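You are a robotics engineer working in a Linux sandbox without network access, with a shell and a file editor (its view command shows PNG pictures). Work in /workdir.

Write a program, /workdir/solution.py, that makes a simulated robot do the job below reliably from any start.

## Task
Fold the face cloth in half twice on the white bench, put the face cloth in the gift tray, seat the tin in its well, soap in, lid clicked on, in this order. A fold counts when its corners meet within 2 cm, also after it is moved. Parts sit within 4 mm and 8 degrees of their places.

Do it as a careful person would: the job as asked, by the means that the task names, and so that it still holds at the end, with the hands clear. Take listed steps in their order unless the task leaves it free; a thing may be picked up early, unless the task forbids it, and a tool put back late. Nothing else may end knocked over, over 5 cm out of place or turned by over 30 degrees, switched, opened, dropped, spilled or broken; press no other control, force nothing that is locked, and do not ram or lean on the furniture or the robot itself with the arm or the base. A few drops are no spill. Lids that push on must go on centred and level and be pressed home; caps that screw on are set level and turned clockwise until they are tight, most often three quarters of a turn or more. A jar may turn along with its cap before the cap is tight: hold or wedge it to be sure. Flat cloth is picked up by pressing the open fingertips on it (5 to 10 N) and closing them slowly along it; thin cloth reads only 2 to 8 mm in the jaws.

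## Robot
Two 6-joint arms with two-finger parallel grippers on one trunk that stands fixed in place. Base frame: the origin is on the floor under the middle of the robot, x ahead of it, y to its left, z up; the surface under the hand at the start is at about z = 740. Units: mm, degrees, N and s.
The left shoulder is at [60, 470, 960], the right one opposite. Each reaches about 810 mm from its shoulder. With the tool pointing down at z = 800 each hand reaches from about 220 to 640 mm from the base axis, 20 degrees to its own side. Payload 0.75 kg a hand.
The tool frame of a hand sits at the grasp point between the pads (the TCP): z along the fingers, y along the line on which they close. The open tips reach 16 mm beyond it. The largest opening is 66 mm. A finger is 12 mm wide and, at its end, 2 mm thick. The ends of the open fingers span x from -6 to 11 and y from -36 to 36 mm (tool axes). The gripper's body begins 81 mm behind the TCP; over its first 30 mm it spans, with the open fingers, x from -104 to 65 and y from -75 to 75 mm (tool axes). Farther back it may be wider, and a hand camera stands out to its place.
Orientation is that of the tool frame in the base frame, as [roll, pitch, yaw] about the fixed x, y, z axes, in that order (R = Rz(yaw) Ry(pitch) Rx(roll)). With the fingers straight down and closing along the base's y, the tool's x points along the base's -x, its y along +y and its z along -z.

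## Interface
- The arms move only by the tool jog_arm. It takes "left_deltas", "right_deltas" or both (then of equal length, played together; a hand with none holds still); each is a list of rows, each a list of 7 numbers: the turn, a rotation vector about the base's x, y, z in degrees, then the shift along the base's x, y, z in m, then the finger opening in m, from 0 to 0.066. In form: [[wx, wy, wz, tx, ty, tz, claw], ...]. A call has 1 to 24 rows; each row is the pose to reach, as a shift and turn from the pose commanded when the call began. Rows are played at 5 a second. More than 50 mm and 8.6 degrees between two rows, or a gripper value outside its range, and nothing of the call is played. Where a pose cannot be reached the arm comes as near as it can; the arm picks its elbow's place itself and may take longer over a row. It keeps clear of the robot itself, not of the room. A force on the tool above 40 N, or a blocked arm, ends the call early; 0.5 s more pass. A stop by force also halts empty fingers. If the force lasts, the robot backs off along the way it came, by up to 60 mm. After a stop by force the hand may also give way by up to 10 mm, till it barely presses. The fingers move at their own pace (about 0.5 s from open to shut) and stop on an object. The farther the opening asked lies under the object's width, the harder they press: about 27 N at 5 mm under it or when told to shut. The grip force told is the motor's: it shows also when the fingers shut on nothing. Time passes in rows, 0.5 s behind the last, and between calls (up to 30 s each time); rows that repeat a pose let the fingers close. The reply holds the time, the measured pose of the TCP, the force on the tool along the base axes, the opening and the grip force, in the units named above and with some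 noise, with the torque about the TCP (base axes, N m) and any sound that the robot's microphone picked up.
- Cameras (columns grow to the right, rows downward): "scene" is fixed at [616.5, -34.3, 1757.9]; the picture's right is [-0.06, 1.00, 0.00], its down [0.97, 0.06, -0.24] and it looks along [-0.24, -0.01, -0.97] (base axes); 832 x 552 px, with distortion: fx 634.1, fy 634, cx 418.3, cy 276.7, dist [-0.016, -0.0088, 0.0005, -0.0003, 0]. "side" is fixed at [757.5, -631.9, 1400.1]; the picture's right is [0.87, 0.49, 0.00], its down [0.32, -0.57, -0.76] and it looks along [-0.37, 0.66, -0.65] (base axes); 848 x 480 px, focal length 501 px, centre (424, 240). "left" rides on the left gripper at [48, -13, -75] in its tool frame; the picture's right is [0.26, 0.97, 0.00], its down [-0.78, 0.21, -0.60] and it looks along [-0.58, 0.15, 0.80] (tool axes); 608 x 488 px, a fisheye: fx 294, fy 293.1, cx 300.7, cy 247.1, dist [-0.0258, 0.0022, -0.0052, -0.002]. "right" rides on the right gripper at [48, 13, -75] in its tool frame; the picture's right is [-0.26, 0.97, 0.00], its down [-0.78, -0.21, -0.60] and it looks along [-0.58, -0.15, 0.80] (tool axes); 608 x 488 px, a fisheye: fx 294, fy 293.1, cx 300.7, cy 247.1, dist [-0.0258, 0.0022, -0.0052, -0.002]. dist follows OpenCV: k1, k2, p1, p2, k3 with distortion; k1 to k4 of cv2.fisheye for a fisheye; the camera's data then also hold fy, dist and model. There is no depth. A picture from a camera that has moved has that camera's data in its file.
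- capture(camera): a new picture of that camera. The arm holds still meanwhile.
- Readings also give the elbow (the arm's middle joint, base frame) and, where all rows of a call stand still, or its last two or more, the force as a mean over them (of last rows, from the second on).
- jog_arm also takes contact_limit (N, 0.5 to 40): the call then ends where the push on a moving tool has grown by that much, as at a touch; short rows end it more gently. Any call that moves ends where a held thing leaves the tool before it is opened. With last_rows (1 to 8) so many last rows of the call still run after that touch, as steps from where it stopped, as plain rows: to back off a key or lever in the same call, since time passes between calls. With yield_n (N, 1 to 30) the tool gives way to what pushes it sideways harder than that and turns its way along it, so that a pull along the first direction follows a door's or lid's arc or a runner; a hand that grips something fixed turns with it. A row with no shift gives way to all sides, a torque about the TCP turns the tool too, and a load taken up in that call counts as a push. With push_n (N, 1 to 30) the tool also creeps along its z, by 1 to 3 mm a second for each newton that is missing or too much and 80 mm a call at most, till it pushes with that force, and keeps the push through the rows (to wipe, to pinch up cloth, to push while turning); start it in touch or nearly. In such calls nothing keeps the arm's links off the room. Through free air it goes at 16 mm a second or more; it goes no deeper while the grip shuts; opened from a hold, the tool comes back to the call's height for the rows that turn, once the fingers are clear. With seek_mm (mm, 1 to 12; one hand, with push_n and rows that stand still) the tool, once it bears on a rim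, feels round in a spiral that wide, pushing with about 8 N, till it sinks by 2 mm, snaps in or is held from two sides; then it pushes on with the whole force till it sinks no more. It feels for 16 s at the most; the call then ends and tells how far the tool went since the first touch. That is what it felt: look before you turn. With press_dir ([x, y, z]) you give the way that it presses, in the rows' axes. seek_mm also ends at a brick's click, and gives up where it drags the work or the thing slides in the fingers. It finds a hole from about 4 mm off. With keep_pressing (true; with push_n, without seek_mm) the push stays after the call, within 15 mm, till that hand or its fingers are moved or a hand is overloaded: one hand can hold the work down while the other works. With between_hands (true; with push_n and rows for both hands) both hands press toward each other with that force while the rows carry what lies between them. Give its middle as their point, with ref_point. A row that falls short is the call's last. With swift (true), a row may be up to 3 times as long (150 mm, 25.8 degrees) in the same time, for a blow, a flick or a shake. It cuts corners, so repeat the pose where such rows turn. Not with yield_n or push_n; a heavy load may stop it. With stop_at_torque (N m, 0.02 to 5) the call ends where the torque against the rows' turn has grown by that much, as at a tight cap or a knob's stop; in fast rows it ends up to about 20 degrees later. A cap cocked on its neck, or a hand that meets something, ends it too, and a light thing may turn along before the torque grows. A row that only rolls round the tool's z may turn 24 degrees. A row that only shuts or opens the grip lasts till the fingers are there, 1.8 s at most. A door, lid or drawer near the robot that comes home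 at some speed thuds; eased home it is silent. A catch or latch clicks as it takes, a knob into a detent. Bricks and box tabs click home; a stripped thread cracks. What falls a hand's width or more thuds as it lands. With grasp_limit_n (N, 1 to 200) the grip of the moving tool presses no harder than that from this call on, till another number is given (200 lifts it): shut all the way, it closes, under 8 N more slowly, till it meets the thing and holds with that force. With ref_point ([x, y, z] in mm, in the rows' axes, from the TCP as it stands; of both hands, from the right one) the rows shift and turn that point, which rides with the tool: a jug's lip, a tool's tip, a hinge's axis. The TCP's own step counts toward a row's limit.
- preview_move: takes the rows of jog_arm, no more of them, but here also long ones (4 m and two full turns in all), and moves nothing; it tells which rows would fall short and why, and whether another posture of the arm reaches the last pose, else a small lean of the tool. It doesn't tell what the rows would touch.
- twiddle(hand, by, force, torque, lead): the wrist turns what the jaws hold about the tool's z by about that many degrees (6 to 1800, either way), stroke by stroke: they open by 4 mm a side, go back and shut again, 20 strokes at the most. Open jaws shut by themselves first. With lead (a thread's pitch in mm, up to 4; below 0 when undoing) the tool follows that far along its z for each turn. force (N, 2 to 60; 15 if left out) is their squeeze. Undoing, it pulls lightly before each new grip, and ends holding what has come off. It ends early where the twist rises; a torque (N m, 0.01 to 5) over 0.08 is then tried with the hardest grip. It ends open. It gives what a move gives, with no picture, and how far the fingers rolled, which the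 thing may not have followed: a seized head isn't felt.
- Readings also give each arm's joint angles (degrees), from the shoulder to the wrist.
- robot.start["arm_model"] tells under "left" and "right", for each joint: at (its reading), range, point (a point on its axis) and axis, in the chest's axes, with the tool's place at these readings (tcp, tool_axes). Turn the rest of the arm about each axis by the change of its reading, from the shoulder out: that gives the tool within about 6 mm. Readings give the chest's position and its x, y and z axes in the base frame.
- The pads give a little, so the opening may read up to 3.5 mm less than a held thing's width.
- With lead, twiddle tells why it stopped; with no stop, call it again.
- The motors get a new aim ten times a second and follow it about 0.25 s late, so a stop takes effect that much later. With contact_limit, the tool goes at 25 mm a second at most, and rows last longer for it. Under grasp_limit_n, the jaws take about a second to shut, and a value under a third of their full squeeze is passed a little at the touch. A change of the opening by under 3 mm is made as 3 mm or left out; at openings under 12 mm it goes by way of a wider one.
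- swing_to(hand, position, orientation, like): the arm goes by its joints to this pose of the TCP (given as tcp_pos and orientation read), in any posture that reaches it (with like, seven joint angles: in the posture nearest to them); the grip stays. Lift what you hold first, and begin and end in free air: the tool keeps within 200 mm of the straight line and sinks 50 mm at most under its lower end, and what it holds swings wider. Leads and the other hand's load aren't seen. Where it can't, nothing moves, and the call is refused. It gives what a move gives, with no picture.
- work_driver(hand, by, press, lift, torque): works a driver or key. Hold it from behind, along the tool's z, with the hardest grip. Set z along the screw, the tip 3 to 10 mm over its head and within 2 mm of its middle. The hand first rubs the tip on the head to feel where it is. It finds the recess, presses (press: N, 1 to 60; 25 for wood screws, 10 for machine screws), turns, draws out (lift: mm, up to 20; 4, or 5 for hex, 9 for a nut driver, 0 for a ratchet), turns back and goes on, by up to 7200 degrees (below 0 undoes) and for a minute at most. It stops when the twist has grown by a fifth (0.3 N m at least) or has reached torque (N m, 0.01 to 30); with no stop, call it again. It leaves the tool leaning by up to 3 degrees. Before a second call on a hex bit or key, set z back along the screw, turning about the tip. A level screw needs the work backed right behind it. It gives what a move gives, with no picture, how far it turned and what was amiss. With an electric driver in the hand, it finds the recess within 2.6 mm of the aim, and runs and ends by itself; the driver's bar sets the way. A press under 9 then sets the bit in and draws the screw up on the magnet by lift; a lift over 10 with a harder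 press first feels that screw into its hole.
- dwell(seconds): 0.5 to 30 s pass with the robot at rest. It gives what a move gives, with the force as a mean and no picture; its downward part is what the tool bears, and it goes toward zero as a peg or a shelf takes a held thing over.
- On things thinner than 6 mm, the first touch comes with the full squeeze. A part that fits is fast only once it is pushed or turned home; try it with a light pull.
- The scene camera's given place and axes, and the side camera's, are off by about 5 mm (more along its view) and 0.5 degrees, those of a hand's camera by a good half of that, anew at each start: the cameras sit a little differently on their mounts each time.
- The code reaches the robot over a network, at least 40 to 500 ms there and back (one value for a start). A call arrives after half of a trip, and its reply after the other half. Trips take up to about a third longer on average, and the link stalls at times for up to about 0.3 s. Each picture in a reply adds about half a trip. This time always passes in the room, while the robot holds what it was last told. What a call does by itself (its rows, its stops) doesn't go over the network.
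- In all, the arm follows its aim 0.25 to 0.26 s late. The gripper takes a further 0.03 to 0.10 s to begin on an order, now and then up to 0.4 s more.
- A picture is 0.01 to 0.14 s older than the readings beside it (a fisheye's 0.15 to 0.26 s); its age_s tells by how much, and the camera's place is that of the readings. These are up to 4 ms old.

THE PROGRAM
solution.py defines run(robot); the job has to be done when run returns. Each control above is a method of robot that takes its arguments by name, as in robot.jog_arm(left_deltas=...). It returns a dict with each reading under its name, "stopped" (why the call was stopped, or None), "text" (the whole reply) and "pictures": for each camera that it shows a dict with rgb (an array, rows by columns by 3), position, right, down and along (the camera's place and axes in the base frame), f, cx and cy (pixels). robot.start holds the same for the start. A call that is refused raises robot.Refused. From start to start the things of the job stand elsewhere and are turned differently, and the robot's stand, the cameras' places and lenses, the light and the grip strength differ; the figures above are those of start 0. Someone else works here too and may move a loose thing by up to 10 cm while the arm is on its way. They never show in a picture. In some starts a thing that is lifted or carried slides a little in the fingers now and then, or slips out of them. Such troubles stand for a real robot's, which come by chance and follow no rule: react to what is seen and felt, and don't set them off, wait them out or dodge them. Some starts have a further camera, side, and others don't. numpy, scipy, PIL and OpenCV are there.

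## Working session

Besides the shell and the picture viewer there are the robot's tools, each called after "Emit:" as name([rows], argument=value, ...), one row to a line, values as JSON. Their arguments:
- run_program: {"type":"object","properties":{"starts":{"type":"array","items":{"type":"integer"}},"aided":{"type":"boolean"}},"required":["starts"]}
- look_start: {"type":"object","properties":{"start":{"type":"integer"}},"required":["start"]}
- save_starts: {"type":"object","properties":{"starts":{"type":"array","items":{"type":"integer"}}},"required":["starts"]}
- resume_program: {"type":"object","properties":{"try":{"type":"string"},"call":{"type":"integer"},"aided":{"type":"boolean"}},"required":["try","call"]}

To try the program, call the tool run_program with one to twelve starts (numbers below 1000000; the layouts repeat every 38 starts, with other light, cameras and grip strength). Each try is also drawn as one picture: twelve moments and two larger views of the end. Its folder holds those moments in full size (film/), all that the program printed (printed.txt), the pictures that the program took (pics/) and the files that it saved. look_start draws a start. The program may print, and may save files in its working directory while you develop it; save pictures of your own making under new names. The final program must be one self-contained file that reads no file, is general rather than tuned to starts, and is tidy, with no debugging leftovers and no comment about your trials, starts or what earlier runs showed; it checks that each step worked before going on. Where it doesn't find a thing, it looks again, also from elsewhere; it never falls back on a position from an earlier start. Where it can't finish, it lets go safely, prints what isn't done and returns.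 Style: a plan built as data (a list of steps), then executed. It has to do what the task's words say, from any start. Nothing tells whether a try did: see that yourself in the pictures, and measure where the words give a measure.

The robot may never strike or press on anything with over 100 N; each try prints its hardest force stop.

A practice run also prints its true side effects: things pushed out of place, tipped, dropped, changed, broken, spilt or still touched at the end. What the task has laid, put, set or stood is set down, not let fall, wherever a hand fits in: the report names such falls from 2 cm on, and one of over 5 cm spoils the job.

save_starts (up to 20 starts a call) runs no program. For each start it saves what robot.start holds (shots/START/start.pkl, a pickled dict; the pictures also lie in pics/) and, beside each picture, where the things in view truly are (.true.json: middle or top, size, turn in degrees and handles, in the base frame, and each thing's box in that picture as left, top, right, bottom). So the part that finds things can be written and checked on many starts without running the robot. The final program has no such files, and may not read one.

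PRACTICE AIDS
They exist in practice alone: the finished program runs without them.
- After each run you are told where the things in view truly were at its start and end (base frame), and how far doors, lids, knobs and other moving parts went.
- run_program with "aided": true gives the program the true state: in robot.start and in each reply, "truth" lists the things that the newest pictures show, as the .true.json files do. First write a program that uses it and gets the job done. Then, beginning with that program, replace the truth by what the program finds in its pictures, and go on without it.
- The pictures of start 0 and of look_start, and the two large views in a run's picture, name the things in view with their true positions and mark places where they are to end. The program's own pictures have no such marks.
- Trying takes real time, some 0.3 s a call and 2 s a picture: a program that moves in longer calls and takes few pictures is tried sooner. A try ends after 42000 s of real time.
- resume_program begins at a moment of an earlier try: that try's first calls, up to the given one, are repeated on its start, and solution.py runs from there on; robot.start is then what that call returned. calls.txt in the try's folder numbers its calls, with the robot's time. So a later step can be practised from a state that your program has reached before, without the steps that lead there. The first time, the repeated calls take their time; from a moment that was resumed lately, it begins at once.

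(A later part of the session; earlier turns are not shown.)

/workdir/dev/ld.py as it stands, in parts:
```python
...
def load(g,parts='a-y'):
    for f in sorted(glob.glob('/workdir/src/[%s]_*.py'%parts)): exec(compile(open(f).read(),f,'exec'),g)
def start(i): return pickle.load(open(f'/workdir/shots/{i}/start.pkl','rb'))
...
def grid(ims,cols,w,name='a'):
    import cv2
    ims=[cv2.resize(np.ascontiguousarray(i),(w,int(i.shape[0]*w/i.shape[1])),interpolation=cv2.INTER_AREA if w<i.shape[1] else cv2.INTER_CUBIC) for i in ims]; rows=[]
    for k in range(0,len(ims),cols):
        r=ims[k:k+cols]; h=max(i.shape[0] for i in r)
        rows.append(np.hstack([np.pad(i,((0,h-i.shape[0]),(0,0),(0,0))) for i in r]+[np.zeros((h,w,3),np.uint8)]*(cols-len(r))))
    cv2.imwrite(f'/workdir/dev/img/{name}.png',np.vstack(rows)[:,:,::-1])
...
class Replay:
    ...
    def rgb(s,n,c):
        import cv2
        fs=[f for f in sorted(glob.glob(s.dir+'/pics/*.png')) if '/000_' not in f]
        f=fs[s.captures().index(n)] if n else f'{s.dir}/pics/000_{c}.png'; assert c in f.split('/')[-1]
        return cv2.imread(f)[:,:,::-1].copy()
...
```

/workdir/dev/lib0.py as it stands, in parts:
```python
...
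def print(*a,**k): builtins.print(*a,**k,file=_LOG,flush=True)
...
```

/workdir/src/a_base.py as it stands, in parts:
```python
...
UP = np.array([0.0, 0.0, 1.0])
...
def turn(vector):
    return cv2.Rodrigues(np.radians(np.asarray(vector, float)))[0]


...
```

```bash
cd /workdir && cat dev/t55.py dev/t58.py dev/t63.py dev/pm.py dev/ld.py
```

```text
from ld import *
load(globals())
I=lambda a:' '.join('%3d'%round(x) for x in np.ravel(a))
rows=[]; hand='left'
for run in sorted(glob.glob('runs/%s_*'%sys.argv[1])):
  R=Replay(run[5:]); pr=R.d['extra'].get('probe',[])
  idx=[i for i,p in enumerate(pr) if p[0]=='fold2']+[len(pr)]
  for cyc,(i,j) in enumerate(zip(idx,idx[1:])):
    g={p[0]:p for p in pr[i:j]}
    if 'carried' not in g: continue
    rot=turn(UP*g['touch3'][5]); a=g['fold2'][2]@rot
    if np.ptp(a[:,:2],axis=0).max()>45: continue
    b=g['carried'][2]@turn(UP*g['carried'][5]); d=(b-b[2])-(a-a[2]); tp=g['touch3'][3][hand]@rot; tq=g['pinch3'][3][hand]@rot; fl=740+5*(cyc>0)
    sp=lambda t:np.linalg.norm(g[t][2][:,None,:2]-g[t][2][:,:2],axis=2).max()
    rows.append((cyc,'%2s'%run.split('start')[1],I(g['touch3'][7]['chosen']),I((g['hover3'][5][0]@rot-a.mean(0))[:2]),I((a[3]-tp)[:2]),I((a.mean(0)-tp)[:2]),'%4.1f %4.1f'%(tp[2]-fl,tq[2]-fl),I((tq-tp)[:2]),'%4.1f %4.1f'%tuple(g[t][4][hand] for t in('pinch3','down3')),I(d[3,:2]),I(d[0,:2]),I(d[1,:2]),I(g['carried'][2][[3,0,1,2],2]-745),I([sp('fold2'),sp('carried')])))
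print('cyc st|skew lean roll|seen-mean|c3-tip|mean-tip|z touch,pinch|drift|w|d c3|d c0|d c1 (rel c2; along diag, left)|z 3012|spread')
for r in sorted(rows): print(*r,sep='|')
from ld import *
load(globals())
I=lambda a:' '.join('%3d'%round(x) for x in np.ravel(a))
hand=sys.argv[2]
for st in sys.argv[3:]:
    R=Replay('%s_start%s'%(sys.argv[1],st)); pr=R.d['extra']['probe']
    i=[k for k,p in enumerate(pr) if p[0]=='touch3'][0]; a0=pr[i][5]; a1=[p for p in pr[i:] if p[0]=='down3'][0][5]
    ref=None
    for p in pr[i:i+6]:
        az=a0 if p[0] in('touch3','pinch3','lift3') else a1
        if p[0]!='carried': ref=p[3][hand]
        c=(p[2]-ref)@turn(UP*az)
        print(st,'%-8s'%p[0],' | '.join(I(c[k]) for k in(3,0,1,2)),'| tipz %.0f w %.1f'%(ref[2]-740,p[4][hand]))
from ld import *
load(globals()); ims=[]
for st in sys.argv[2:]:
    R=Replay('%s_start%s'%(sys.argv[1],st)); g={}
    for p in R.d['extra']['probe']: g.setdefault(p[0],p)
    for t in('pinch3','lift3','down3','carried'):
        im=R.rgb(g[t][1],'left'); ims.append((255*(im/255.)**.7).astype(np.uint8)[20:480,70:530])
    n=[m for m in R.captures('scene') if m>g['carried'][1]][0]; v,_=R.view(globals(),n)
    ims.append(draw(v,[(g['carried'][2],(255,0,0))],3,(place(R.d['tray'],(-30,0,0)),85),False))
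grid(ims,5,310)
# pm.py cols width run:tag[:cam] ...   montage of the pictures taken at probes
from ld import *
import cv2
ims=[]
for a in sys.argv[3:]:
    run,tag,*cam=a.split(':'); R=Replay(run); pr=R.d['extra']['probe']
    for t in tag.split(','):
      for p in [p for p in pr if p[0]==t.rstrip('+')][:None if t[-1]=='+' else 1]:
        n=p[1]; got=[]
        while n>0 and R.log[n-1][0]=='capture': got.insert(0,n); n-=1
        for n in got:
            c=R.log[n-1][1]['camera']
            if cam and c not in cam[0].split(','): continue
            im=R.rgb(n,c)
            if c in('scene','side'):
                G={}; load(G,'ab'); pic=R.reply(n)['pictures'][c]; v=G['View'](pic,G['stated_pose'](pic)); q=v.project(p[2].mean(0)).astype(int); r=110 if c=='side' else 130
                im=np.pad(im,((r,r),(r,r),(0,0)))[q[1]+r//5:q[1]+2*r-r//5,q[0]:q[0]+2*r]; im=cv2.resize(im,(608,488),interpolation=cv2.INTER_CUBIC)
            else: im=cv2.resize(im[20:380,80:528],(608,488))
            im=np.clip(255*(im/255.)**.8,0,255).astype(np.uint8)
            cv2.putText(im,'%s %s %s'%(run.split('start')[1],t,c),(5,22),0,.8,(255,0,0),2); ims.append(im)
grid(ims,int(sys.argv[1]),int(sys.argv[2]))
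import glob,pickle,json,sys,time
import numpy as np
np.set_printoptions(precision=2,suppress=True,linewidth=200)
def load(g,parts='a-y'):
    for f in sorted(glob.glob('/workdir/src/[%s]_*.py'%parts)): exec(compile(open(f).read(),f,'exec'),g)
def start(i): return pickle.load(open(f'/workdir/shots/{i}/start.pkl','rb'))
def truth(i):
    out={}
    for c in('scene','left','right','side'):
        for t in json.load(open(f'/workdir/shots/{i}/pics/000_{c}.true.json'))['things']:
            if 'centre' in t or t['name']=='white bench': out.setdefault(t['name'],t)
    return out
def grid(ims,cols,w,name='a'):
    import cv2
    ims=[cv2.resize(np.ascontiguousarray(i),(w,int(i.shape[0]*w/i.shape[1])),interpolation=cv2.INTER_AREA if w<i.shape[1] else cv2.INTER_CUBIC) for i in ims]; rows=[]
    for k in range(0,len(ims),cols):
        r=ims[k:k+cols]; h=max(i.shape[0] for i in r)
        rows.append(np.hstack([np.pad(i,((0,h-i.shape[0]),(0,0),(0,0))) for i in r]+[np.zeros((h,w,3),np.uint8)]*(cols-len(r))))
    cv2.imwrite(f'/workdir/dev/img/{name}.png',np.vstack(rows)[:,:,::-1])
def draw(v,sets,scale=1,crop=None,mask=True):
    import cv2
    im=v.rgb.copy()
    if mask: im[v.clear==0]=im[v.clear==0]*0.6+[70,0,70]
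    im=cv2.resize(im.astype(np.uint8),None,fx=scale,fy=scale,interpolation=cv2.INTER_CUBIC)
    for P,col in sets:
        for p in v.project(P).reshape(-1,3-1): cv2.circle(im,(int(round((p[0]+.5)*scale-.5)),int(round((p[1]+.5)*scale-.5))),1,col,-1)
    if crop is not None:
        c=v.project(crop[0])*scale; r=crop[1]*scale; im=np.pad(im,((r,r),(r,r),(0,0))); im=im[int(c[1]):int(c[1])+2*r,int(c[0]):int(c[0])+2*r]
    return im
class Replay:
    class Refused(Exception): pass
    def __init__(s,run):
        import cv2,re
        s.dir='/workdir/runs/'+run; s.d=pickle.load(open(s.dir+'/log.pkl','rb')); s.log=s.d['log']; s.n=0
        s.start=s.d.get('start') or start(int(re.search(r'start(\d+)',run).group(1)))
        for c,p in s.start['pictures'].items():
            if 'rgb' not in p: p['rgb']=s.rgb(0,c)
    def rgb(s,n,c):
        import cv2
        fs=[f for f in sorted(glob.glob(s.dir+'/pics/*.png')) if '/000_' not in f]
        f=fs[s.captures().index(n)] if n else f'{s.dir}/pics/000_{c}.png'; assert c in f.split('/')[-1]
        return cv2.imread(f)[:,:,::-1].copy()
    def reply(s,n):
        r=dict(s.log[n-1][2]); r['pictures']={c:{**p,'rgb':s.rgb(n,c)} for c,p in r.get('pictures',{}).items()}; return r
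    def __getattr__(s,name):
        def call(**k):
            s.n+=1; assert s.log[s.n-1][0]==name,(s.n,name,s.log[s.n-1][0]); return s.reply(s.n)
        return call
    def truth(s,n):
        out={}
        for r in [s.start]+[e[2] for e in s.log[:n]]:
            tr=r.get('truth')
            if isinstance(tr,dict): tr=tr['things']
            for t in tr or []:
                if 'centre' in t or t['name']=='white bench': out[t['name']]=t
        return out
    def captures(s,cam=None): return [i+1 for i,e in enumerate(s.log) if e[0]=='capture' and cam in (None,e[1]['camera'])]
    def view(s,G,n):
        """calibrated view of call n, and the rig at that time"""
        rig=G['Rig'](s); rig.fixed=s.d['fixed']
        for h,a in rig.arms.items(): a.offsets,a.shift,a.mount=s.d['cal'][h]
        for e in s.log[:n][::-1]:
            if 'time' in e[2]:
                for a in rig.arms.values(): a.read(e[2])
                break
        s.n=n-1; return rig.look(s.log[n-1][1]['camera']),rig
def scatter(x,y,c=None,title='',w=300,h=240,lines=False):
    import cv2
    im=np.full((h,w,3),255,np.uint8); x,y=np.asarray(x,float),np.asarray(y,float)
    lo=np.array([x.min(),y.min()]); hi=np.array([x.max(),y.max()]); sp=np.maximum(hi-lo,1e-6)
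    f=lambda a,b:(int(10+(a-lo[0])/sp[0]*(w-20)),int(h-22-(b-lo[1])/sp[1]*(h-44)))
    cv2.line(im,f(lo[0],0),f(hi[0],0),(200,200,200)); cv2.line(im,f(0,lo[1]),f(0,hi[1]),(200,200,200))
    for i in range(len(x)):
        u=0 if c is None else float(np.clip(c[i],-1,1)); cv2.circle(im,f(x[i],y[i]),2,(int(120+135*u),int(120-120*abs(u)),int(120-135*u)) if abs(u)<.88 else ((255,0,0) if u>0 else (0,0,255)),-1)
    cv2.putText(im,'%s y %.2f..%.2f'%(title,lo[1],hi[1]),(4,13),0,.42,(0,0,0)); cv2.putText(im,'x %.2f..%.2f'%(lo[0],hi[0]),(4,h-5),0,.42,(0,0,0)); cv2.rectangle(im,(0,0),(w-1,h-1),(0,0,0)); return im
```

```bash
cd /workdir && python3 dev/t55.py 028 && cat > dev/t65.py <<'E'
from ld import *
load(globals())
I=lambda a:' '.join('%3d'%round(x) for x in np.ravel(a))
for run in sorted(glob.glob('runs/%s_*'%sys.argv[1]),key=lambda r:int(r.split('start')[1])):
    R=Replay(run[5:]); pr=R.d['extra']['probe']; g={}
    for p in pr: g[p[0]]=p
    if 'carried' not in g: continue
    a0=g['touch3'][5]; a1=g['carried'][5]
    print(run.split('start')[1],'lay',g['carried'][7]['lay'])
    for t in sys.argv[2].split(','):
        if t not in g: continue
        p=g[t]; az=a0 if t in('fold2','touch3','pinch3','lift3') else a1
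        ref=g['touch3' if t=='fold2' else t if t in('touch3','pinch3','lift3','over3','down3') else 'down3'][3]['left']
        c=(p[2]-ref)@turn(UP*az)
        print('   %-8s'%t,' | '.join(I(c[k]) for k in(3,0,1,2)),'| w %4.1f'%p[4]['left'],'spread %d'%np.linalg.norm(p[2][:,None,:2]-p[2][:,:2],axis=2).max(),'3D %d'%np.linalg.norm(p[2][:,None]-p[2],axis=2).max(),'top',p[6])
E
python3 dev/t65.py 028 touch3,pinch3,lift3,down3,carried,s1,s2,pat
```

```text
cyc st|skew lean roll|seen-mean|c3-tip|mean-tip|z touch,pinch|drift|w|d c3|d c0|d c1 (rel c2; along diag, left)|z 3012|spread
0|102|  0   0   0|  4   6| 19  -6| 22  -4| 1.7  2.1| -1  -2| 7.9  6.6|  3   5|  5   2|  2   5|  3  24  26  35| 11  16
0|107|  0   0   0|  4   2| 21  -3| 23   1| 5.7  4.2|  0  -1| 8.6  7.6|  9   6|  7   2|  6   4|  3  11  15  24| 11  18
0|76|  0   0   0|  5  -1| 18  -5| 20   0| 4.8  4.3| -2  -2| 8.9  8.0| 20  16| 21  16| 15  17|  3  14  16  40| 14  38
0|78|  0   0   0|  3   5| 18  -9| 22  -5| 3.7  1.2| -1   3| 8.7  7.1| -2  15|  6   2|  5   1|  3  18  24  30| 13  16
0|79|  0   0   0|  5   3| 20  -2| 22   0| 4.5  3.1| -2   0| 9.3  7.0| 10   0|  7  -8|  6  -2|  3  12  15  23| 11  15
0|80|  0   0   0|  5   0| 18  -6| 21   0| 5.7  6.6|  0  -3| 9.0  8.4| -2  12| -2   5| -1   4|  3  17  22  47| 13  10
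0|81|  0   0   0|  4   1| 21  -6| 21  -1| 5.2  4.4|  1   1| 8.9  7.6| -5  20| -3   9| -4  15|  4  17  19  35|  9  19
0|85|  0   0   0|  4   0| 24   6| 23   3| 8.5  7.9|  0  -2| 8.0  7.2|-142 -48| -2   3| -2  -4|  3   4   9  12| 17 148
0|88|  0   0   0|  9   6| 16  -9| 17  -3| 4.7  4.1|  2  -1| 8.1  5.0| 16  14| 12  19| 10   2|  3  11  18  41| 18  23
0|89|  0   0   0|  5   6| 15 -11| 21  -5| 4.4  3.7| -1   1|10.5  9.4|-66 -21| -8  -3| -5  -1|  4   7   7  18| 16  79
0|92|  0   0   0|  3  -3| 26   7| 25   7|10.7  7.6|  3  -2| 9.1  8.1| -2   6|  1   1|  0   6|  8  19  26  33| 13  19
0|97|  0   0   0|  4   1| 19  -4| 22   2| 4.4  3.6|  1  -1| 8.3  7.1|  0  -3|  1  -2|  0   1|  4  21  24  39| 12  16
76 lay 0
   touch3    17  -6  -2 |  26  -1   3 |  22   6   8 |  12   1  20 | w 65.8 spread 14 3D 23 top 774.0
   pinch3    15  -4  -1 |  25  -1  13 |  19   5  14 |   3  -1  46 | w  8.9 spread 22 3D 48 top 793.0
   lift3     14  -2  -2 |  24  -2  12 |  18   5  14 |   0  -1  45 | w  8.8 spread 24 3D 49 top 826.0
   down3     14  -5  -1 |  22  -2  10 |  15   2  15 | -25  -6  44 | w  8.0 spread 47 3D 60 top 800.0
   carried   18  -3  -8 |  27   2   3 |  17   9   5 |  -8 -11  29 | w 66.0 spread 37 3D 45 top 785.0
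   s1        21  30  -6 |  27  32  -4 |  17  43  -1 |   4  45  52 | w  0.0 spread 26 3D 62 top 808.0
   s2        54  -2  -9 |  59  -1  -7 |  51   7   2 |  44 -18  38 | w  0.0 spread 26 3D 50 top 795.0
   pat       56  -4  -9 |  62  -3  -7 |  53   6  -1 |  48 -15  38 | w  0.0 spread 21 3D 48 top 794.0
78 lay 1
   touch3    17  -7  -1 |  21  -2   4 |  25   5   8 |  21  -8  20 | w 66.0 spread 14 3D 21 top 774.0
   pinch3    15  -3   3 |  23  -4  11 |  23   0  16 |  15  -2  26 | w  8.7 spread 8 3D 23 top 781.0
   lift3     14  -1   3 |  24  -2  11 |  23   1  15 |  15  -2  26 | w  8.5 spread 9 3D 23 top 822.0
   down3     11   0   0 |  18  -5  18 |  20   4  15 |   2  -2  37 | w  7.1 spread 18 3D 37 top 801.0
   carried    9   7  -9 |  21   0   6 |  24   4  12 |  11  -7  18 | w 66.0 spread 16 3D 30 top 785.0
   s1        18  43 -10 |  29  32  -5 |  24  37   7 |  22  61  45 | w  0.0 spread 29 3D 57 top 802.0
   s2        51  10  -9 |  60   2  -9 |  63  -1  -4 |  60 -12  17 | w  0.0 spread 24 3D 35 top 785.0
   pat       54   9 -10 |  62   0  -9 |  64  -2  -4 |  64 -10  22 | w  0.0 spread 21 3D 38 top 784.0
79 lay 0
   touch3    18  -4  -2 |  24  -1   3 |  23   6   9 |  18  -7  21 | w 66.0 spread 13 3D 23 top 774.0
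   pinch3    19   4   6 |  19  -4  26 |  18   5  27 |  10  -2  34 | w  9.3 spread 11 3D 30 top 794.0
   lift3     20  -1   0 |  19  -5  26 |  19   3  26 |   6  -5  36 | w  8.2 spread 15 3D 38 top 830.0
   down3     22   1   0 |  24  -3  22 |  21   7  21 |   2   3  36 | w  7.0 spread 22 3D 41 top 805.0
   carried   27  -5 -11 |  28 -10  -2 |  27   1   1 |  14  -7   9 | w 65.9 spread 14 3D 23 top 778.0
   s1        34  28 -11 |  37  25  -5 |  30  34  -1 |  28  45  28 | w  0.0 spread 21 3D 43 top 796.0
   s2        64  -1 -11 |  65  -3  -6 |  61   2   0 |  63 -11  20 | w  0.0 spread 12 3D 32 top 792.0
   pat       64  -1 -11 |  66  -2  -6 |  61   2  -1 |  68 -12  23 | w  0.0 spread 15 3D 36 top 788.0
80 lay 1
   touch3    18  -6  -3 |  24   2   2 |  22  10   6 |  19   3  15 | w 66.1 spread 17 3D 20 top 773.0
   pinch3    15  -4   9 |  20   0  17 |  19  10  13 |  16   0  38 | w  9.0 spread 14 3D 29 top 785.0
   lift3     16  -5   9 |  20  -1  17 |  19   8  13 |  15  -2  39 | w  8.7 spread 13 3D 30 top 823.0
   down3     14  -6  13 |  20  -1  18 |  16   6  13 |  10   1  41 | w  8.4 spread 12 3D 29 top 799.0
   carried   19  -1 -10 |  26  -1   4 |  23   3   9 |  21  -7  34 | w 66.1 spread 10 3D 44 top 792.0
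   s1        26  24 -10 |  30  21   4 |  30  30   8 |  36  59  32 | w  0.0 spread 38 3D 55 top 799.0
   s2        48  12 -10 |  64  -4 -10 |  62  -2  -2 |  73  -8  25 | w  0.0 spread 32 3D 47 top 794.0
   pat       48  12 -10 |  64  -4 -10 |  62  -2  -3 |  75  -9  22 | w  0.0 spread 34 3D 46 top 790.0
81 lay 0
   touch3    21  -6  -2 |  25   2   4 |  23   8   8 |  18   0  22 | w 65.7 spread 13 3D 24 top 771.0
   pinch3    21  -6   3 |  23  -1  18 |  19   5  18 |  12  -6  36 | w  8.9 spread 13 3D 34 top 781.0
   lift3     22  -6   3 |  24  -1  18 |  20   5  18 |  12  -6  36 | w  8.9 spread 13 3D 34 top 813.0
   down3     21  -5   0 |  21   1  17 |  16   6  16 |   7  -3  36 | w  7.6 spread 14 3D 38 top 792.0
   carried   19   6  -6 |  25   1   7 |  22   9   9 |  19 -10  25 | w 65.3 spread 19 3D 35 top 789.0
   s1        27  26  -5 |  31  20   5 |  28  31  10 |  38  52  45 | w  0.0 spread 33 3D 57 top 800.0
   s2        61  -1  -7 |  63  -7  -4 |  60  -1   5 |  74  -4  35 | w  0.0 spread 14 3D 44 top 801.0
   pat       61  -1  -7 |  63  -7  -4 |  60  -1   4 |  78  -2  37 | w  0.0 spread 18 3D 47 top 797.0
85 lay 1
   touch3    25   6  -6 |  24   5   0 |  23  11   6 |  19  -9   8 | w 66.0 spread 19 3D 20 top 779.0
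   pinch3    18 -21   2 |  25  -4   9 |  16   5  18 |  16  -5  18 | w  8.0 spread 25 3D 30 top 780.0
   lift3     32 -14 -41 |  24  -4   8 |  16   4  18 |  16  -5  18 | w  7.6 spread 24 3D 63 top 816.0
   down3    -128 -70 -11 |  19  -5   8 |  12   4  18 |  13  -5  18 | w  7.2 spread 160 3D 161 top 799.0
   carried  -127 -70 -11 |  13 -20 -10 |  12 -24  -5 |   9 -36  -2 | w 66.0 spread 148 3D 148 top 788.0
   s1       -84 -53 -11 |  23  38 -10 |  24  36  -4 |  25  24  -2 | w  0.0 spread 140 3D 140 top 790.0
   s2       -49 -83 -11 |  29  31 -11 |  34  28  -7 |  48   9 -10 | w  0.0 spread 138 3D 138 top 795.0
   pat      -37 -84 -11 |  33  28 -11 |  37  25  -7 |  51   6  -8 | w  0.0 spread 131 3D 131 top 795.0
88 lay 0
   touch3    16 -12  -2 |  16 -11   4 |  22   5   2 |  15  -6  16 | w 65.8 spread 18 3D 19 top 774.0
   pinch3    16   0  -1 |  16   0  10 |  17   5  11 |   2  -3  42 | w  8.1 spread 16 3D 45 top 793.0
   lift3     17   0  -2 |  16  -2  11 |  17   3  12 |   0  -3  43 | w  7.6 spread 18 3D 48 top 826.0
   down3      6   4 -10 |  13  -2  13 |  14   2  12 | -28 -16  51 | w  5.0 spread 46 3D 73 top 807.0
   carried   24  -6  -8 |  19  -1   0 |  25  -1   7 |   6 -14  30 | w 65.5 spread 23 3D 43 top 794.0
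   s1        32  40  -8 |  28  38   5 |  31  41   9 |  22  45  45 | w  0.0 spread 11 3D 54 top 801.0
   s2        68   4  -8 |  70  -1   1 |  71   1   6 |  64 -11  34 | w  0.0 spread 15 3D 44 top 797.0
   pat       68   4  -8 |  70  -2   1 |  71   1   6 |  66 -10  38 | w  0.0 spread 14 3D 48 top 794.0
89 lay 1
   touch3    15 -11  -1 |  20  -5   4 |  26   0   9 |  25 -13  14 | w 65.9 spread 15 3D 18 top 774.0
   pinch3    16  -1   3 |  23  -6  11 |  26   4  13 |  25  -8  17 | w 10.5 spread 12 3D 17 top 782.0
   lift3     15  -5  -1 |  21  -6  11 |  25   5  13 |  25  -8  18 | w 10.5 spread 14 3D 21 top 820.0
   down3    -48 -38  -9 |  19  -2   9 |  23   5  11 |  21  -6  21 | w  9.4 spread 83 3D 85 top 799.0
   carried  -42 -32  -9 |  21  -8  -6 |  30   0  -6 |  31  -7   5 | w 65.5 spread 79 3D 79 top 790.0
   s1       -19  -3  -9 |  27  17 -10 |  38  34 -10 |  39  32  -3 | w  0.0 spread 68 3D 68 top 793.0
   s2        14 -53  -9 |  57  -7 -10 |  63  10 -10 |  67   6  -6 | w  0.0 spread 80 3D 80 top 792.0
   pat       14 -53  -9 |  58  -6 -10 |  63  11 -10 |  67   6  -6 | w  0.0 spread 81 3D 81 top 791.0
92 lay 0
   touch3    25   8  -8 |  27  12  -3 |  24  16   4 |  23   0   7 | w 65.7 spread 16 3D 17 top 777.0
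   pinch3    22  -1  -3 |  25   3   7 |  19   9  14 |  17  -2  22 | w  9.1 spread 10 3D 25 top 786.0
   lift3     21  -2  -3 |  26   2   7 |  19   9  15 |  16  -3  23 | w  8.9 spread 11 3D 26 top 821.0
   down3     21   1   3 |  22   1  11 |  15   3  19 |  12  -5  27 | w  8.1 spread 11 3D 26 top 795.0
   carried   22  12  -3 |  25  10   8 |  21  17  15 |  20  -2  22 | w 66.0 spread 19 3D 28 top 787.0
   s1        29  33  -8 |  30  28   3 |  25  37  12 |  35  61  41 | w  0.0 spread 33 3D 56 top 800.0
   s2        63  -1  -8 |  65  -2  -1 |  62   1   7 |  70  -9  35 | w  0.0 spread 12 3D 44 top 796.0
   pat       65  -2  -8 |  65  -2  -2 |  62   1   7 |  73  -7  29 | w  0.0 spread 13 3D 38 top 789.0
97 lay 1
   touch3    19  -6  -1 |  24   0   3 |  25   5   9 |  22  -1  18 | w 65.9 spread 12 3D 19 top 775.0
   pinch3    20   3   5 |  21  -7  23 |  23   1  21 |  14  -4  44 | w  8.3 spread 10 3D 40 top 796.0
   lift3     20   1   1 |  22  -8  23 |  24   0  23 |  14  -5  45 | w  8.0 spread 10 3D 44 top 834.0
   down3     16  -5  -6 |  22  -1  20 |  20   5  19 |   9  -3  45 | w  7.1 spread 13 3D 51 top 806.0
   carried   18  -6  -5 |  25   2  12 |  25   9  15 |  19   3  30 | w 65.9 spread 16 3D 36 top 794.0
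   s1        30  28  -6 |  31  29   0 |  29  30   6 |  36  56  33 | w  0.0 spread 28 3D 48 top 796.0
   s2        47  11  -7 |  48  12  -2 |  46  14   4 |  56  12  24 | w  0.0 spread 10 3D 32 top 781.0
   pat       47  11  -7 |  48  12  -2 |  46  14   4 |  60  15  26 | w  0.0 spread 13 3D 35 top 780.0
102 lay 0
   touch3    18  -8   1 |  23  -6   6 |  25   0  10 |  17  -8  20 | w 65.8 spread 12 3D 19 top 774.0
   pinch3    18  -3  10 |  18  -8  26 |  21   1  27 |  10  -6  37 | w  7.9 spread 13 3D 28 top 788.0
   lift3     19  -3  10 |  19 -10  26 |  21   0  26 |  11  -8  36 | w  7.7 spread 13 3D 27 top 829.0
   down3     16  -3   7 |  20  -4  21 |  17   7  22 |   3  -2  37 | w  6.6 spread 16 3D 32 top 799.0
   carried   18  -6  -6 |  25  -8  15 |  25   0  17 |  14 -12  26 | w 66.0 spread 16 3D 32 top 785.0
   s1        31  30  -4 |  41  38  27 |  36  48  24 |  29  41  52 | w  0.0 spread 18 3D 57 top 806.0
   s2        57   4  -6 |  75   4  21 |  74  12  24 |  70  -7  26 | w  0.0 spread 18 3D 36 top 794.0
   pat       60   1  -6 |  78   7  18 |  76  15  23 |  75  -6  27 | w  0.0 spread 21 3D 37 top 787.0
107 lay 1
   touch3    20  -4  -3 |  25   2   2 |  24   8   6 |  20  -5  19 | w 65.9 spread 13 3D 22 top 773.0
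   pinch3    19   4   6 |  21  -7  23 |  21   5  24 |  11  -3  37 | w  8.6 spread 13 3D 32 top 795.0
   lift3     20  -2   0 |  22  -8  22 |  21   4  24 |   5  -5  39 | w  8.3 spread 18 3D 41 top 831.0
   down3     22  -3   3 |  23  -6  23 |  19   4  21 |   1  -2  41 | w  7.6 spread 22 3D 43 top 806.0
   carried   31 -23  -9 |  33 -20  -1 |  32 -14   3 |  20 -27  12 | w 65.9 spread 18 3D 24 top 777.0
   s1        41  18  -9 |  43  21  -2 |  41  25   3 |  34  14   9 | w  0.0 spread 12 3D 19 top 777.0
   s2        59 -10  -9 |  62  -6  -3 |  60  -7   5 |  53 -18   8 | w  0.0 spread 15 3D 19 top 791.0
   pat       61 -10  -9 |  64  -6  -2 |  63  -7   4 |  54 -16   6 | w  0.0 spread 14 3D 17 top 786.0
```

```bash
cd /workdir && cat > dev/t66.py <<'E'
from ld import *
load(globals()); ims=[]
tags=sys.argv[2].split(',')
for st in sys.argv[3:]:
    R=Replay('%s_start%s'%(sys.argv[1],st)); g={}
    for p in R.d['extra']['probe']: g.setdefault(p[0],p)
    for t in tags:
        im=R.rgb(g[t][1],'left'); im=(255*(im/255.)**.7).astype(np.uint8)[20:480,70:530].copy(); cv2.putText(im,st+' '+t,(5,25),0,.9,(255,0,0),2); ims.append(im)
grid(ims,len(tags),1500//len(tags))
E
python3 dev/t66.py 028 touch3,lift3,carried,pat 76 78 85 89
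```

```text
(no output)
```

View /workdir/dev/img/a.png

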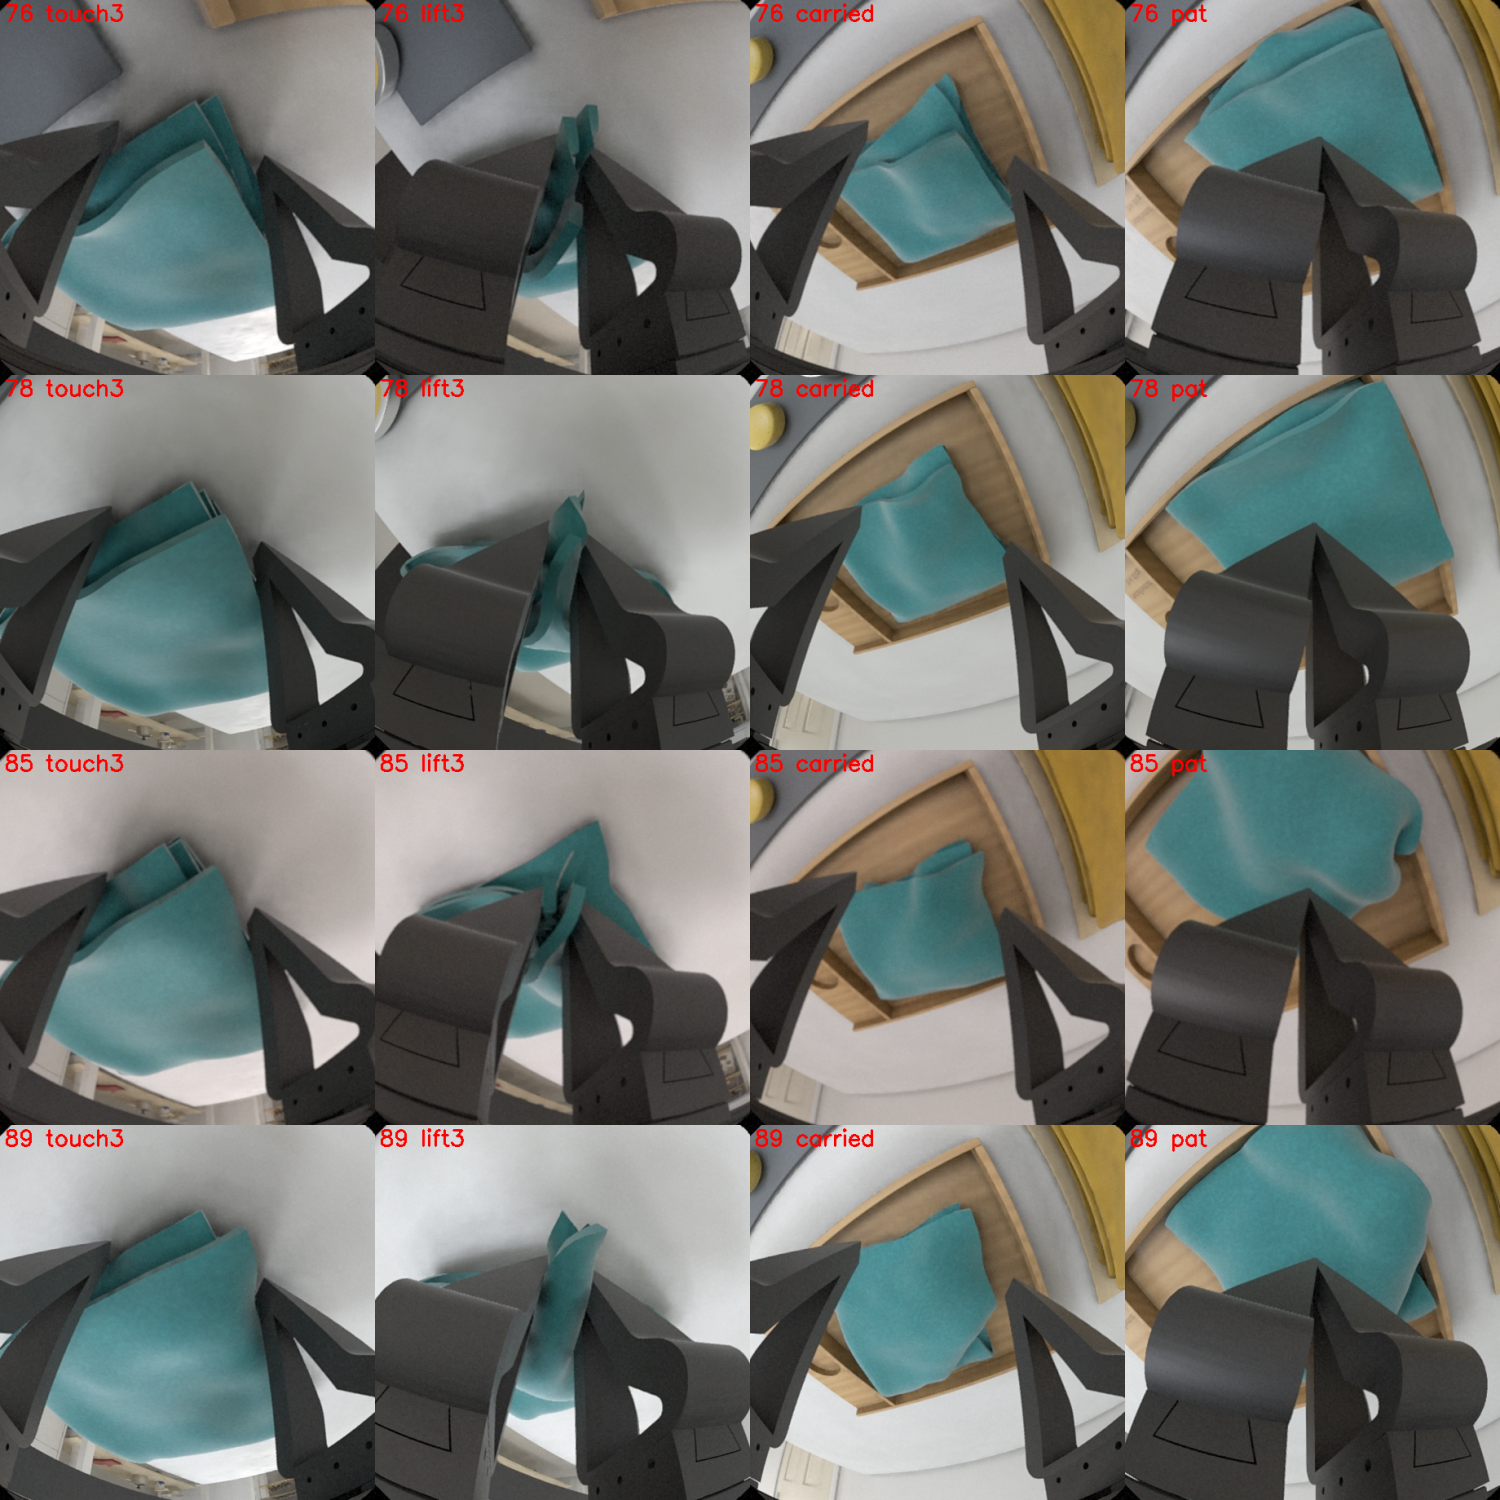

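View /workdir/runs/028_start107/film.png

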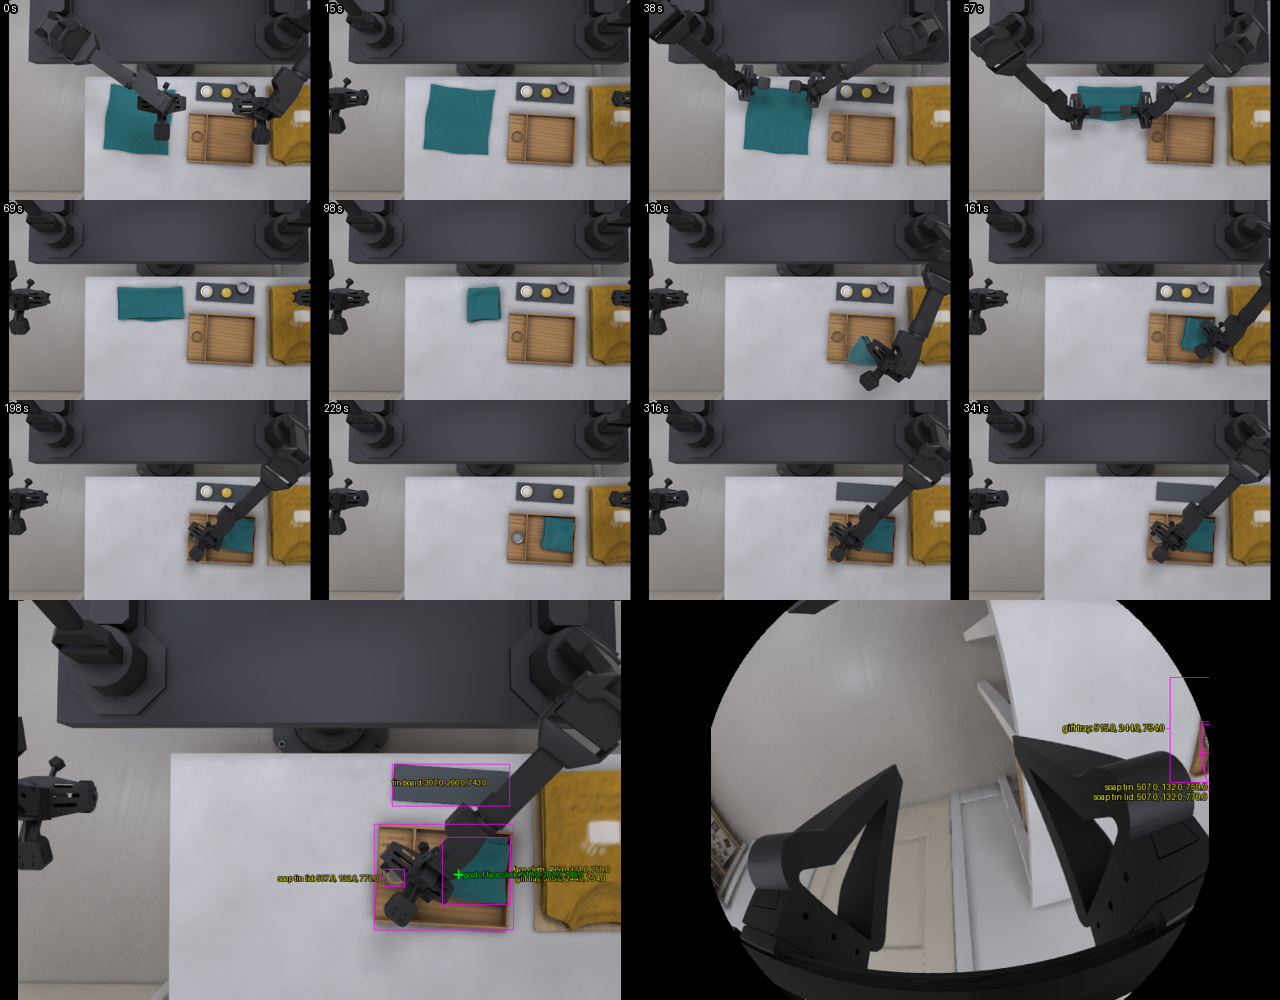

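```bash
cd /workdir
for s in 76 79 97 107; do grep -B5 -A0 '## pat' runs/028_start$s/out.txt | cut -c1-230; done; cat dev/m11.py; cat dev/mock.py; python3 - <<'E'
import pickle,numpy as np
s=pickle.load(open('/workdir/shots/0/start.pkl','rb'))
m=s['arm_model']['left']
for k in m: print(k,np.round(m[k],2).tolist() if not isinstance(m[k],str) else m[k])
E
```

```text
## s2 [[474.0, 356.0, 749.0], [473.0, 345.0, 758.0], [497.0, 356.0, 794.0], [478.0, 353.0, 747.0]] {'left': array([525.6, 290.2, 814.6]), 'right': array([ 339.1, -476.1,  973.2])} 130.11755832073777
95 jog_arm t 199.3  l n7 [533.  291.7 785.7] F[ 1.3 -2.   3. ] w0.0 
96 jog_arm t 201.6 {'grasp_limit_n': 200, 'push_n': 2.969131912818208, 'press_dir': [-0.6292733926836632, 0.23028455772841727, -0.742282978204552]} l n8 [525.  294.6 772.8] F[ 9.5 -3.4  5.8] w0.0 
97 jog_arm t 203.8  l n7 [524.6 295.9 821.6] F[-0.7  1.4 -4.6] w0.0 
98 capture left
## pat [[474.0, 360.0, 749.0], [473.0, 347.0, 755.0], [492.0, 357.0, 794.0], [479.0, 356.0, 747.0]] {'left': array([514.8, 304.7, 807.7]), 'right': array([ 339.1, -476.1,  973.3])} 130.11755832073777
## s2 [[515.0, 358.0, 753.0], [513.0, 352.0, 759.0], [523.0, 360.0, 779.0], [514.0, 356.0, 748.0]] {'left': array([555. , 292.8, 812.9]), 'right': array([ 334.9, -476.3,  975.7])} 120.14026542783861
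89 jog_arm t 189.3  l n6 [555.8 294.5 785.8] F[ 0.4 -0.1  1.9] w0.0 
90 jog_arm t 191.9 {'grasp_limit_n': 200, 'push_n': 3.0634643343634256, 'press_dir': [-0.6069385800457495, 0.21230803578115642, -0.7658660835908564]} l n8 [548.1 297.3 772. ] F[ 8.3 -4.6  4.9] w0.0 
91 jog_arm t 194.2  l n7 [545.7 299.6 820. ] F[-0.9  0.5 -4.3] w0.0 
92 capture left
## pat [[514.0, 358.0, 753.0], [513.0, 352.0, 758.0], [522.0, 365.0, 782.0], [514.0, 356.0, 748.0]] {'left': array([544.2, 302. , 806.9]), 'right': array([ 334.9, -476.3,  975.7])} 120.14026542783861
## s2 [[513.0, 479.0, 752.0], [512.0, 477.0, 758.0], [509.0, 487.0, 778.0], [514.0, 479.0, 747.0]] {'left': array([554.7, 429. , 818.1]), 'right': array([ 335.2, -476.7,  972.1])} 119.70551494830528
90 jog_arm t 179.1  l n7 [544.1 432.9 784. ] F[ 0.9 -1.   2.7] w0.0 
91 jog_arm t 181.3 {'grasp_limit_n': 200, 'push_n': 2.962876158760332, 'press_dir': [-0.6702249982277181, 0.04619259671480412, -0.740719039690083]} l n8 [537.  433.8 772.1] F[ 8.2 -0.7  5.6] w0.0 
92 jog_arm t 183.3  l n7 [535.7 434.7 821.5] F[ 1.6  0.2 -3.5] w0.0 
93 capture left
## pat [[513.0, 479.0, 752.0], [512.0, 477.0, 758.0], [504.0, 488.0, 780.0], [514.0, 479.0, 747.0]] {'left': array([541.4, 437.6, 807.4]), 'right': array([ 335.2, -476.7,  972.1])} 119.70551494830528
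## s2 [[430.0, 390.0, 754.0], [432.0, 389.0, 762.0], [445.0, 391.0, 765.0], [435.0, 391.0, 748.0]] {'left': array([488.2, 344.4, 816.5]), 'right': array([ 337.4, -471.1,  971.6])} 131.70891672381396
92 jog_arm t 160.5  l n7 [488.7 348.1 783.1] F[ 2.2 -0.6  3.4] w0.0 
93 jog_arm t 162.8 {'grasp_limit_n': 200, 'push_n': 2.8015081969639124, 'press_dir': [-0.6881137449589017, 0.18966144282678066, -0.7003770492409781]} l n8 [481.6 349.9 772. ] F[ 8.6 -3.9  6.1] w0.0 
94 jog_arm t 164.8  l n7 [479.3 350.9 825.6] F[-0.9  0.3 -3.3] w0.0 
95 capture left
## pat [[429.0, 392.0, 755.0], [430.0, 391.0, 761.0], [443.0, 391.0, 763.0], [434.0, 392.0, 748.0]] {'left': array([476.3, 356. , 811.1]), 'right': array([ 337.4, -471.1,  971.5])} 131.70891672381396
import sys,json,traceback; sys.path.insert(0,'/workdir/dev'); from mock import *
import os; os.chdir('/tmp')
G={}; exec(open('/workdir/solution.py').read(),G); globals().update({k:v for k,v in G.items() if k[0]!='_'})
G['probe']=G['note']=lambda *a,**k:None; G['P'].update(eval('dict(%s)'%os.environ.get('PP','')))
def rect(c,w,h,az=0):
    P=[c+heading(az)*a*w/2+heading(az+90)*b*h/2 for a,b in((-1,1),(-1,-1),(1,-1),(1,1),(-1,1))]
    return np.vstack([np.linspace(p,q,int(np.linalg.norm(q-p)),endpoint=False) for p,q in zip(P,P[1:])])
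for n in map(int,sys.argv[1:]) if sys.argv[1:] else range(38):
    m=Mock(G,n); job=Job(m)
    try:
        job.park(); job.scene=job.rig.look('scene'); job.tray=find_tray(job.scene,[15,15,8,.5,.5,5]).pose; job.tray=frame(level(job.tray[:3,3],740),turn(UP*azimuth_of(job.tray[:3,0])))
        T=json.load(open('/workdir/shots/%d/pics/000_scene.true.json'%n))['things']
        pts=np.vstack([np.array(t['centre'])-[0,28,0] for t in T if 'centre' in t and t['name'] in('soap tin','soap tin lid','round soap')]+[np.array(t['centre'])-[0,135,0] for t in T if 'centre' in t and t['name']=='tin board']+[place(job.tray,(151,-111,0))])
        G['clutter']=lambda v:np.repeat(pts,5,0)
        C=np.array([t for t in T if t['name']=='face cloth'][0]['own_corners'],float); o0=rect(C.mean(0),303,303,(azimuth_of(C[1]-C[0])+45)%90-45)
        s=folding_site(job.scene,o0); far,ll=s[:2,3]
        ph=G['P']['phi']; o1=rect(place(s,(-76,-151,3)),152,302,ph); o2=rect(place(s,(-66,-88,3)),152,152,ph); o3=rect(place(job.tray,(COMPARTMENT_X,0,10)),152,152,azimuth_of(job.tray[:3,0])+90)
        G['cloth_end']=lambda *a:0; G['still_lies']=lambda *a:True; ch=None
        for f,o,o_ in((fold_away,o0,o1),(fold_across,o1,o1),(carry_cloth,o2,o2))+(((lambda j:carry_cloth(j,True),o3,o3),) if 'again' in carry_cloth.__code__.co_varnames else ()):
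            G['cloth_outline']=lambda v,h=3:o_; job.survey_cloth=lambda h=3,o=o:(job.park(),o)[1]; G['P'].pop('chosen',None); f(job); ch=ch or G['P'].pop('chosen',None)
        print('%d:%d,%d'%(n,far,ll),ch if ch and any(ch) else '',m.worst[:1] or '',end=' ')
    except Exception: print('\n',n,[l.strip()[17:60] for l in traceback.format_exc().split("\n") if "line" in l][1:4],traceback.format_exc().split('\n')[-2])
"""Kinematic stand-in: follows commands exactly; pictures are those of the start."""
import pickle, numpy as np, copy
class Refused(Exception): pass
class Mock:
    Refused=Refused
    def __init__(s,G,n):
        s.G=G; s.start=pickle.load(open('/workdir/shots/%d/start.pkl'%n,'rb')); s.arms={h:G['Arm'](h,s.start) for h in G['HANDS']}
        s.state=dict(s.start); s.time=0; s.worst=[]; s.calls=0
    def jog_arm(s,**k):
        G=s.G; s.calls+=1
        for h,a in s.arms.items():
            rows=k.get(h+'_deltas')
            if rows is None: continue
            assert 1<=len(rows)<=24
            p0=a.forward(a.joints)[0]; last=p0
            for r in rows:
                p=G['nudged'](p0,np.r_[np.array(r[3:6])*1000,r[:3]]); g=G['step_between'](last,p); last=p
                if np.linalg.norm(g[:3])>50 or np.linalg.norm(g[3:])>8.6 or not 0<=r[6]<=0.066: raise Refused('row too long')
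                a.joints=a.backward(p,a.joints); e=np.linalg.norm(G['step_between'](a.forward(a.joints)[0],p))
                out=np.maximum(a.limits[:,0]-a.joints,a.joints-a.limits[:,1])
                if e>1 or out.max()>-2 or abs(a.joints[4])<14: s.worst.append((s.calls,h,round(e),int(out.argmax()),round(out.max()),round(a.joints[4]),p[:3,3].round().tolist()))
            p=a.forward(a.joints)[0]; R=p[:3,:3]; q=np.zeros(7); q[a.moving]=a.joints
            s.state.update({h+'_joint angles':q,h+'_tcp_pos':p[:3,3],h+'_grip_width':max(rows[-1][6]*1000,5),h+'_force':[0,0,10.],
              h+'_orientation':np.degrees([np.arctan2(R[2,1],R[2,2]),-np.arcsin(R[2,0]),np.arctan2(R[1,0],R[0,0])])})
            n=len(rows)
        s.time+=n/5+.5; return {**s.state,'time':s.time,'stopped':None,'pictures':{},'text':''}
    def capture(s,camera):
        G=s.G; pic=dict(s.start['pictures'][camera])
        if camera in s.arms:
            a=s.arms[camera]; p=a.forward(a.joints)[0]@a.stated_mount; pic.update(position=p[:3,3],right=p[:3,0],down=p[:3,1],along=p[:3,2])
        return {'pictures':{camera:pic},'stopped':None}
at [38.36, -1.65, 0.0, 94.11, 0.13, 88.76, 38.18]
range [[-175.0, 175.0], [-104.0, 70.0], [0.0, 0.0], [2.0, 178.0], [-175.0, 175.0], [-105.0, 126.0], [-175.0, 175.0]]
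point [[60.0, 470.0, -48.0], [60.0, 470.0, 0.0], [60.0, 470.0, 0.0], [99.9, 438.4, 301.6], [256.6, 314.4, 293.0], [334.9, 252.4, 288.7], [333.1, 253.6, 184.0]]
axis [[0.0, 0.0, -1.0], [0.62, 0.78, 0.0], [0.0, 0.0, 0.0], [0.62, 0.78, 0.0], [-0.78, 0.62, 0.04], [0.62, 0.78, -0.0], [0.02, -0.01, 1.0]]Traceback (most recent call last):
  File "<stdin>", line 4, in <module>
    return _wrapfunc(a, 'round', decimals=decimals, out=out)
    return _wrapit(obj, method, *args, **kwds)
    result = getattr(arr, method)(*args, **kwds)
numpy._core._exceptions._UFuncOutputCastingError: Cannot cast ufunc 'multiply' output from dtype('float64') to dtype('bool') with casting rule 'same_kind'
```

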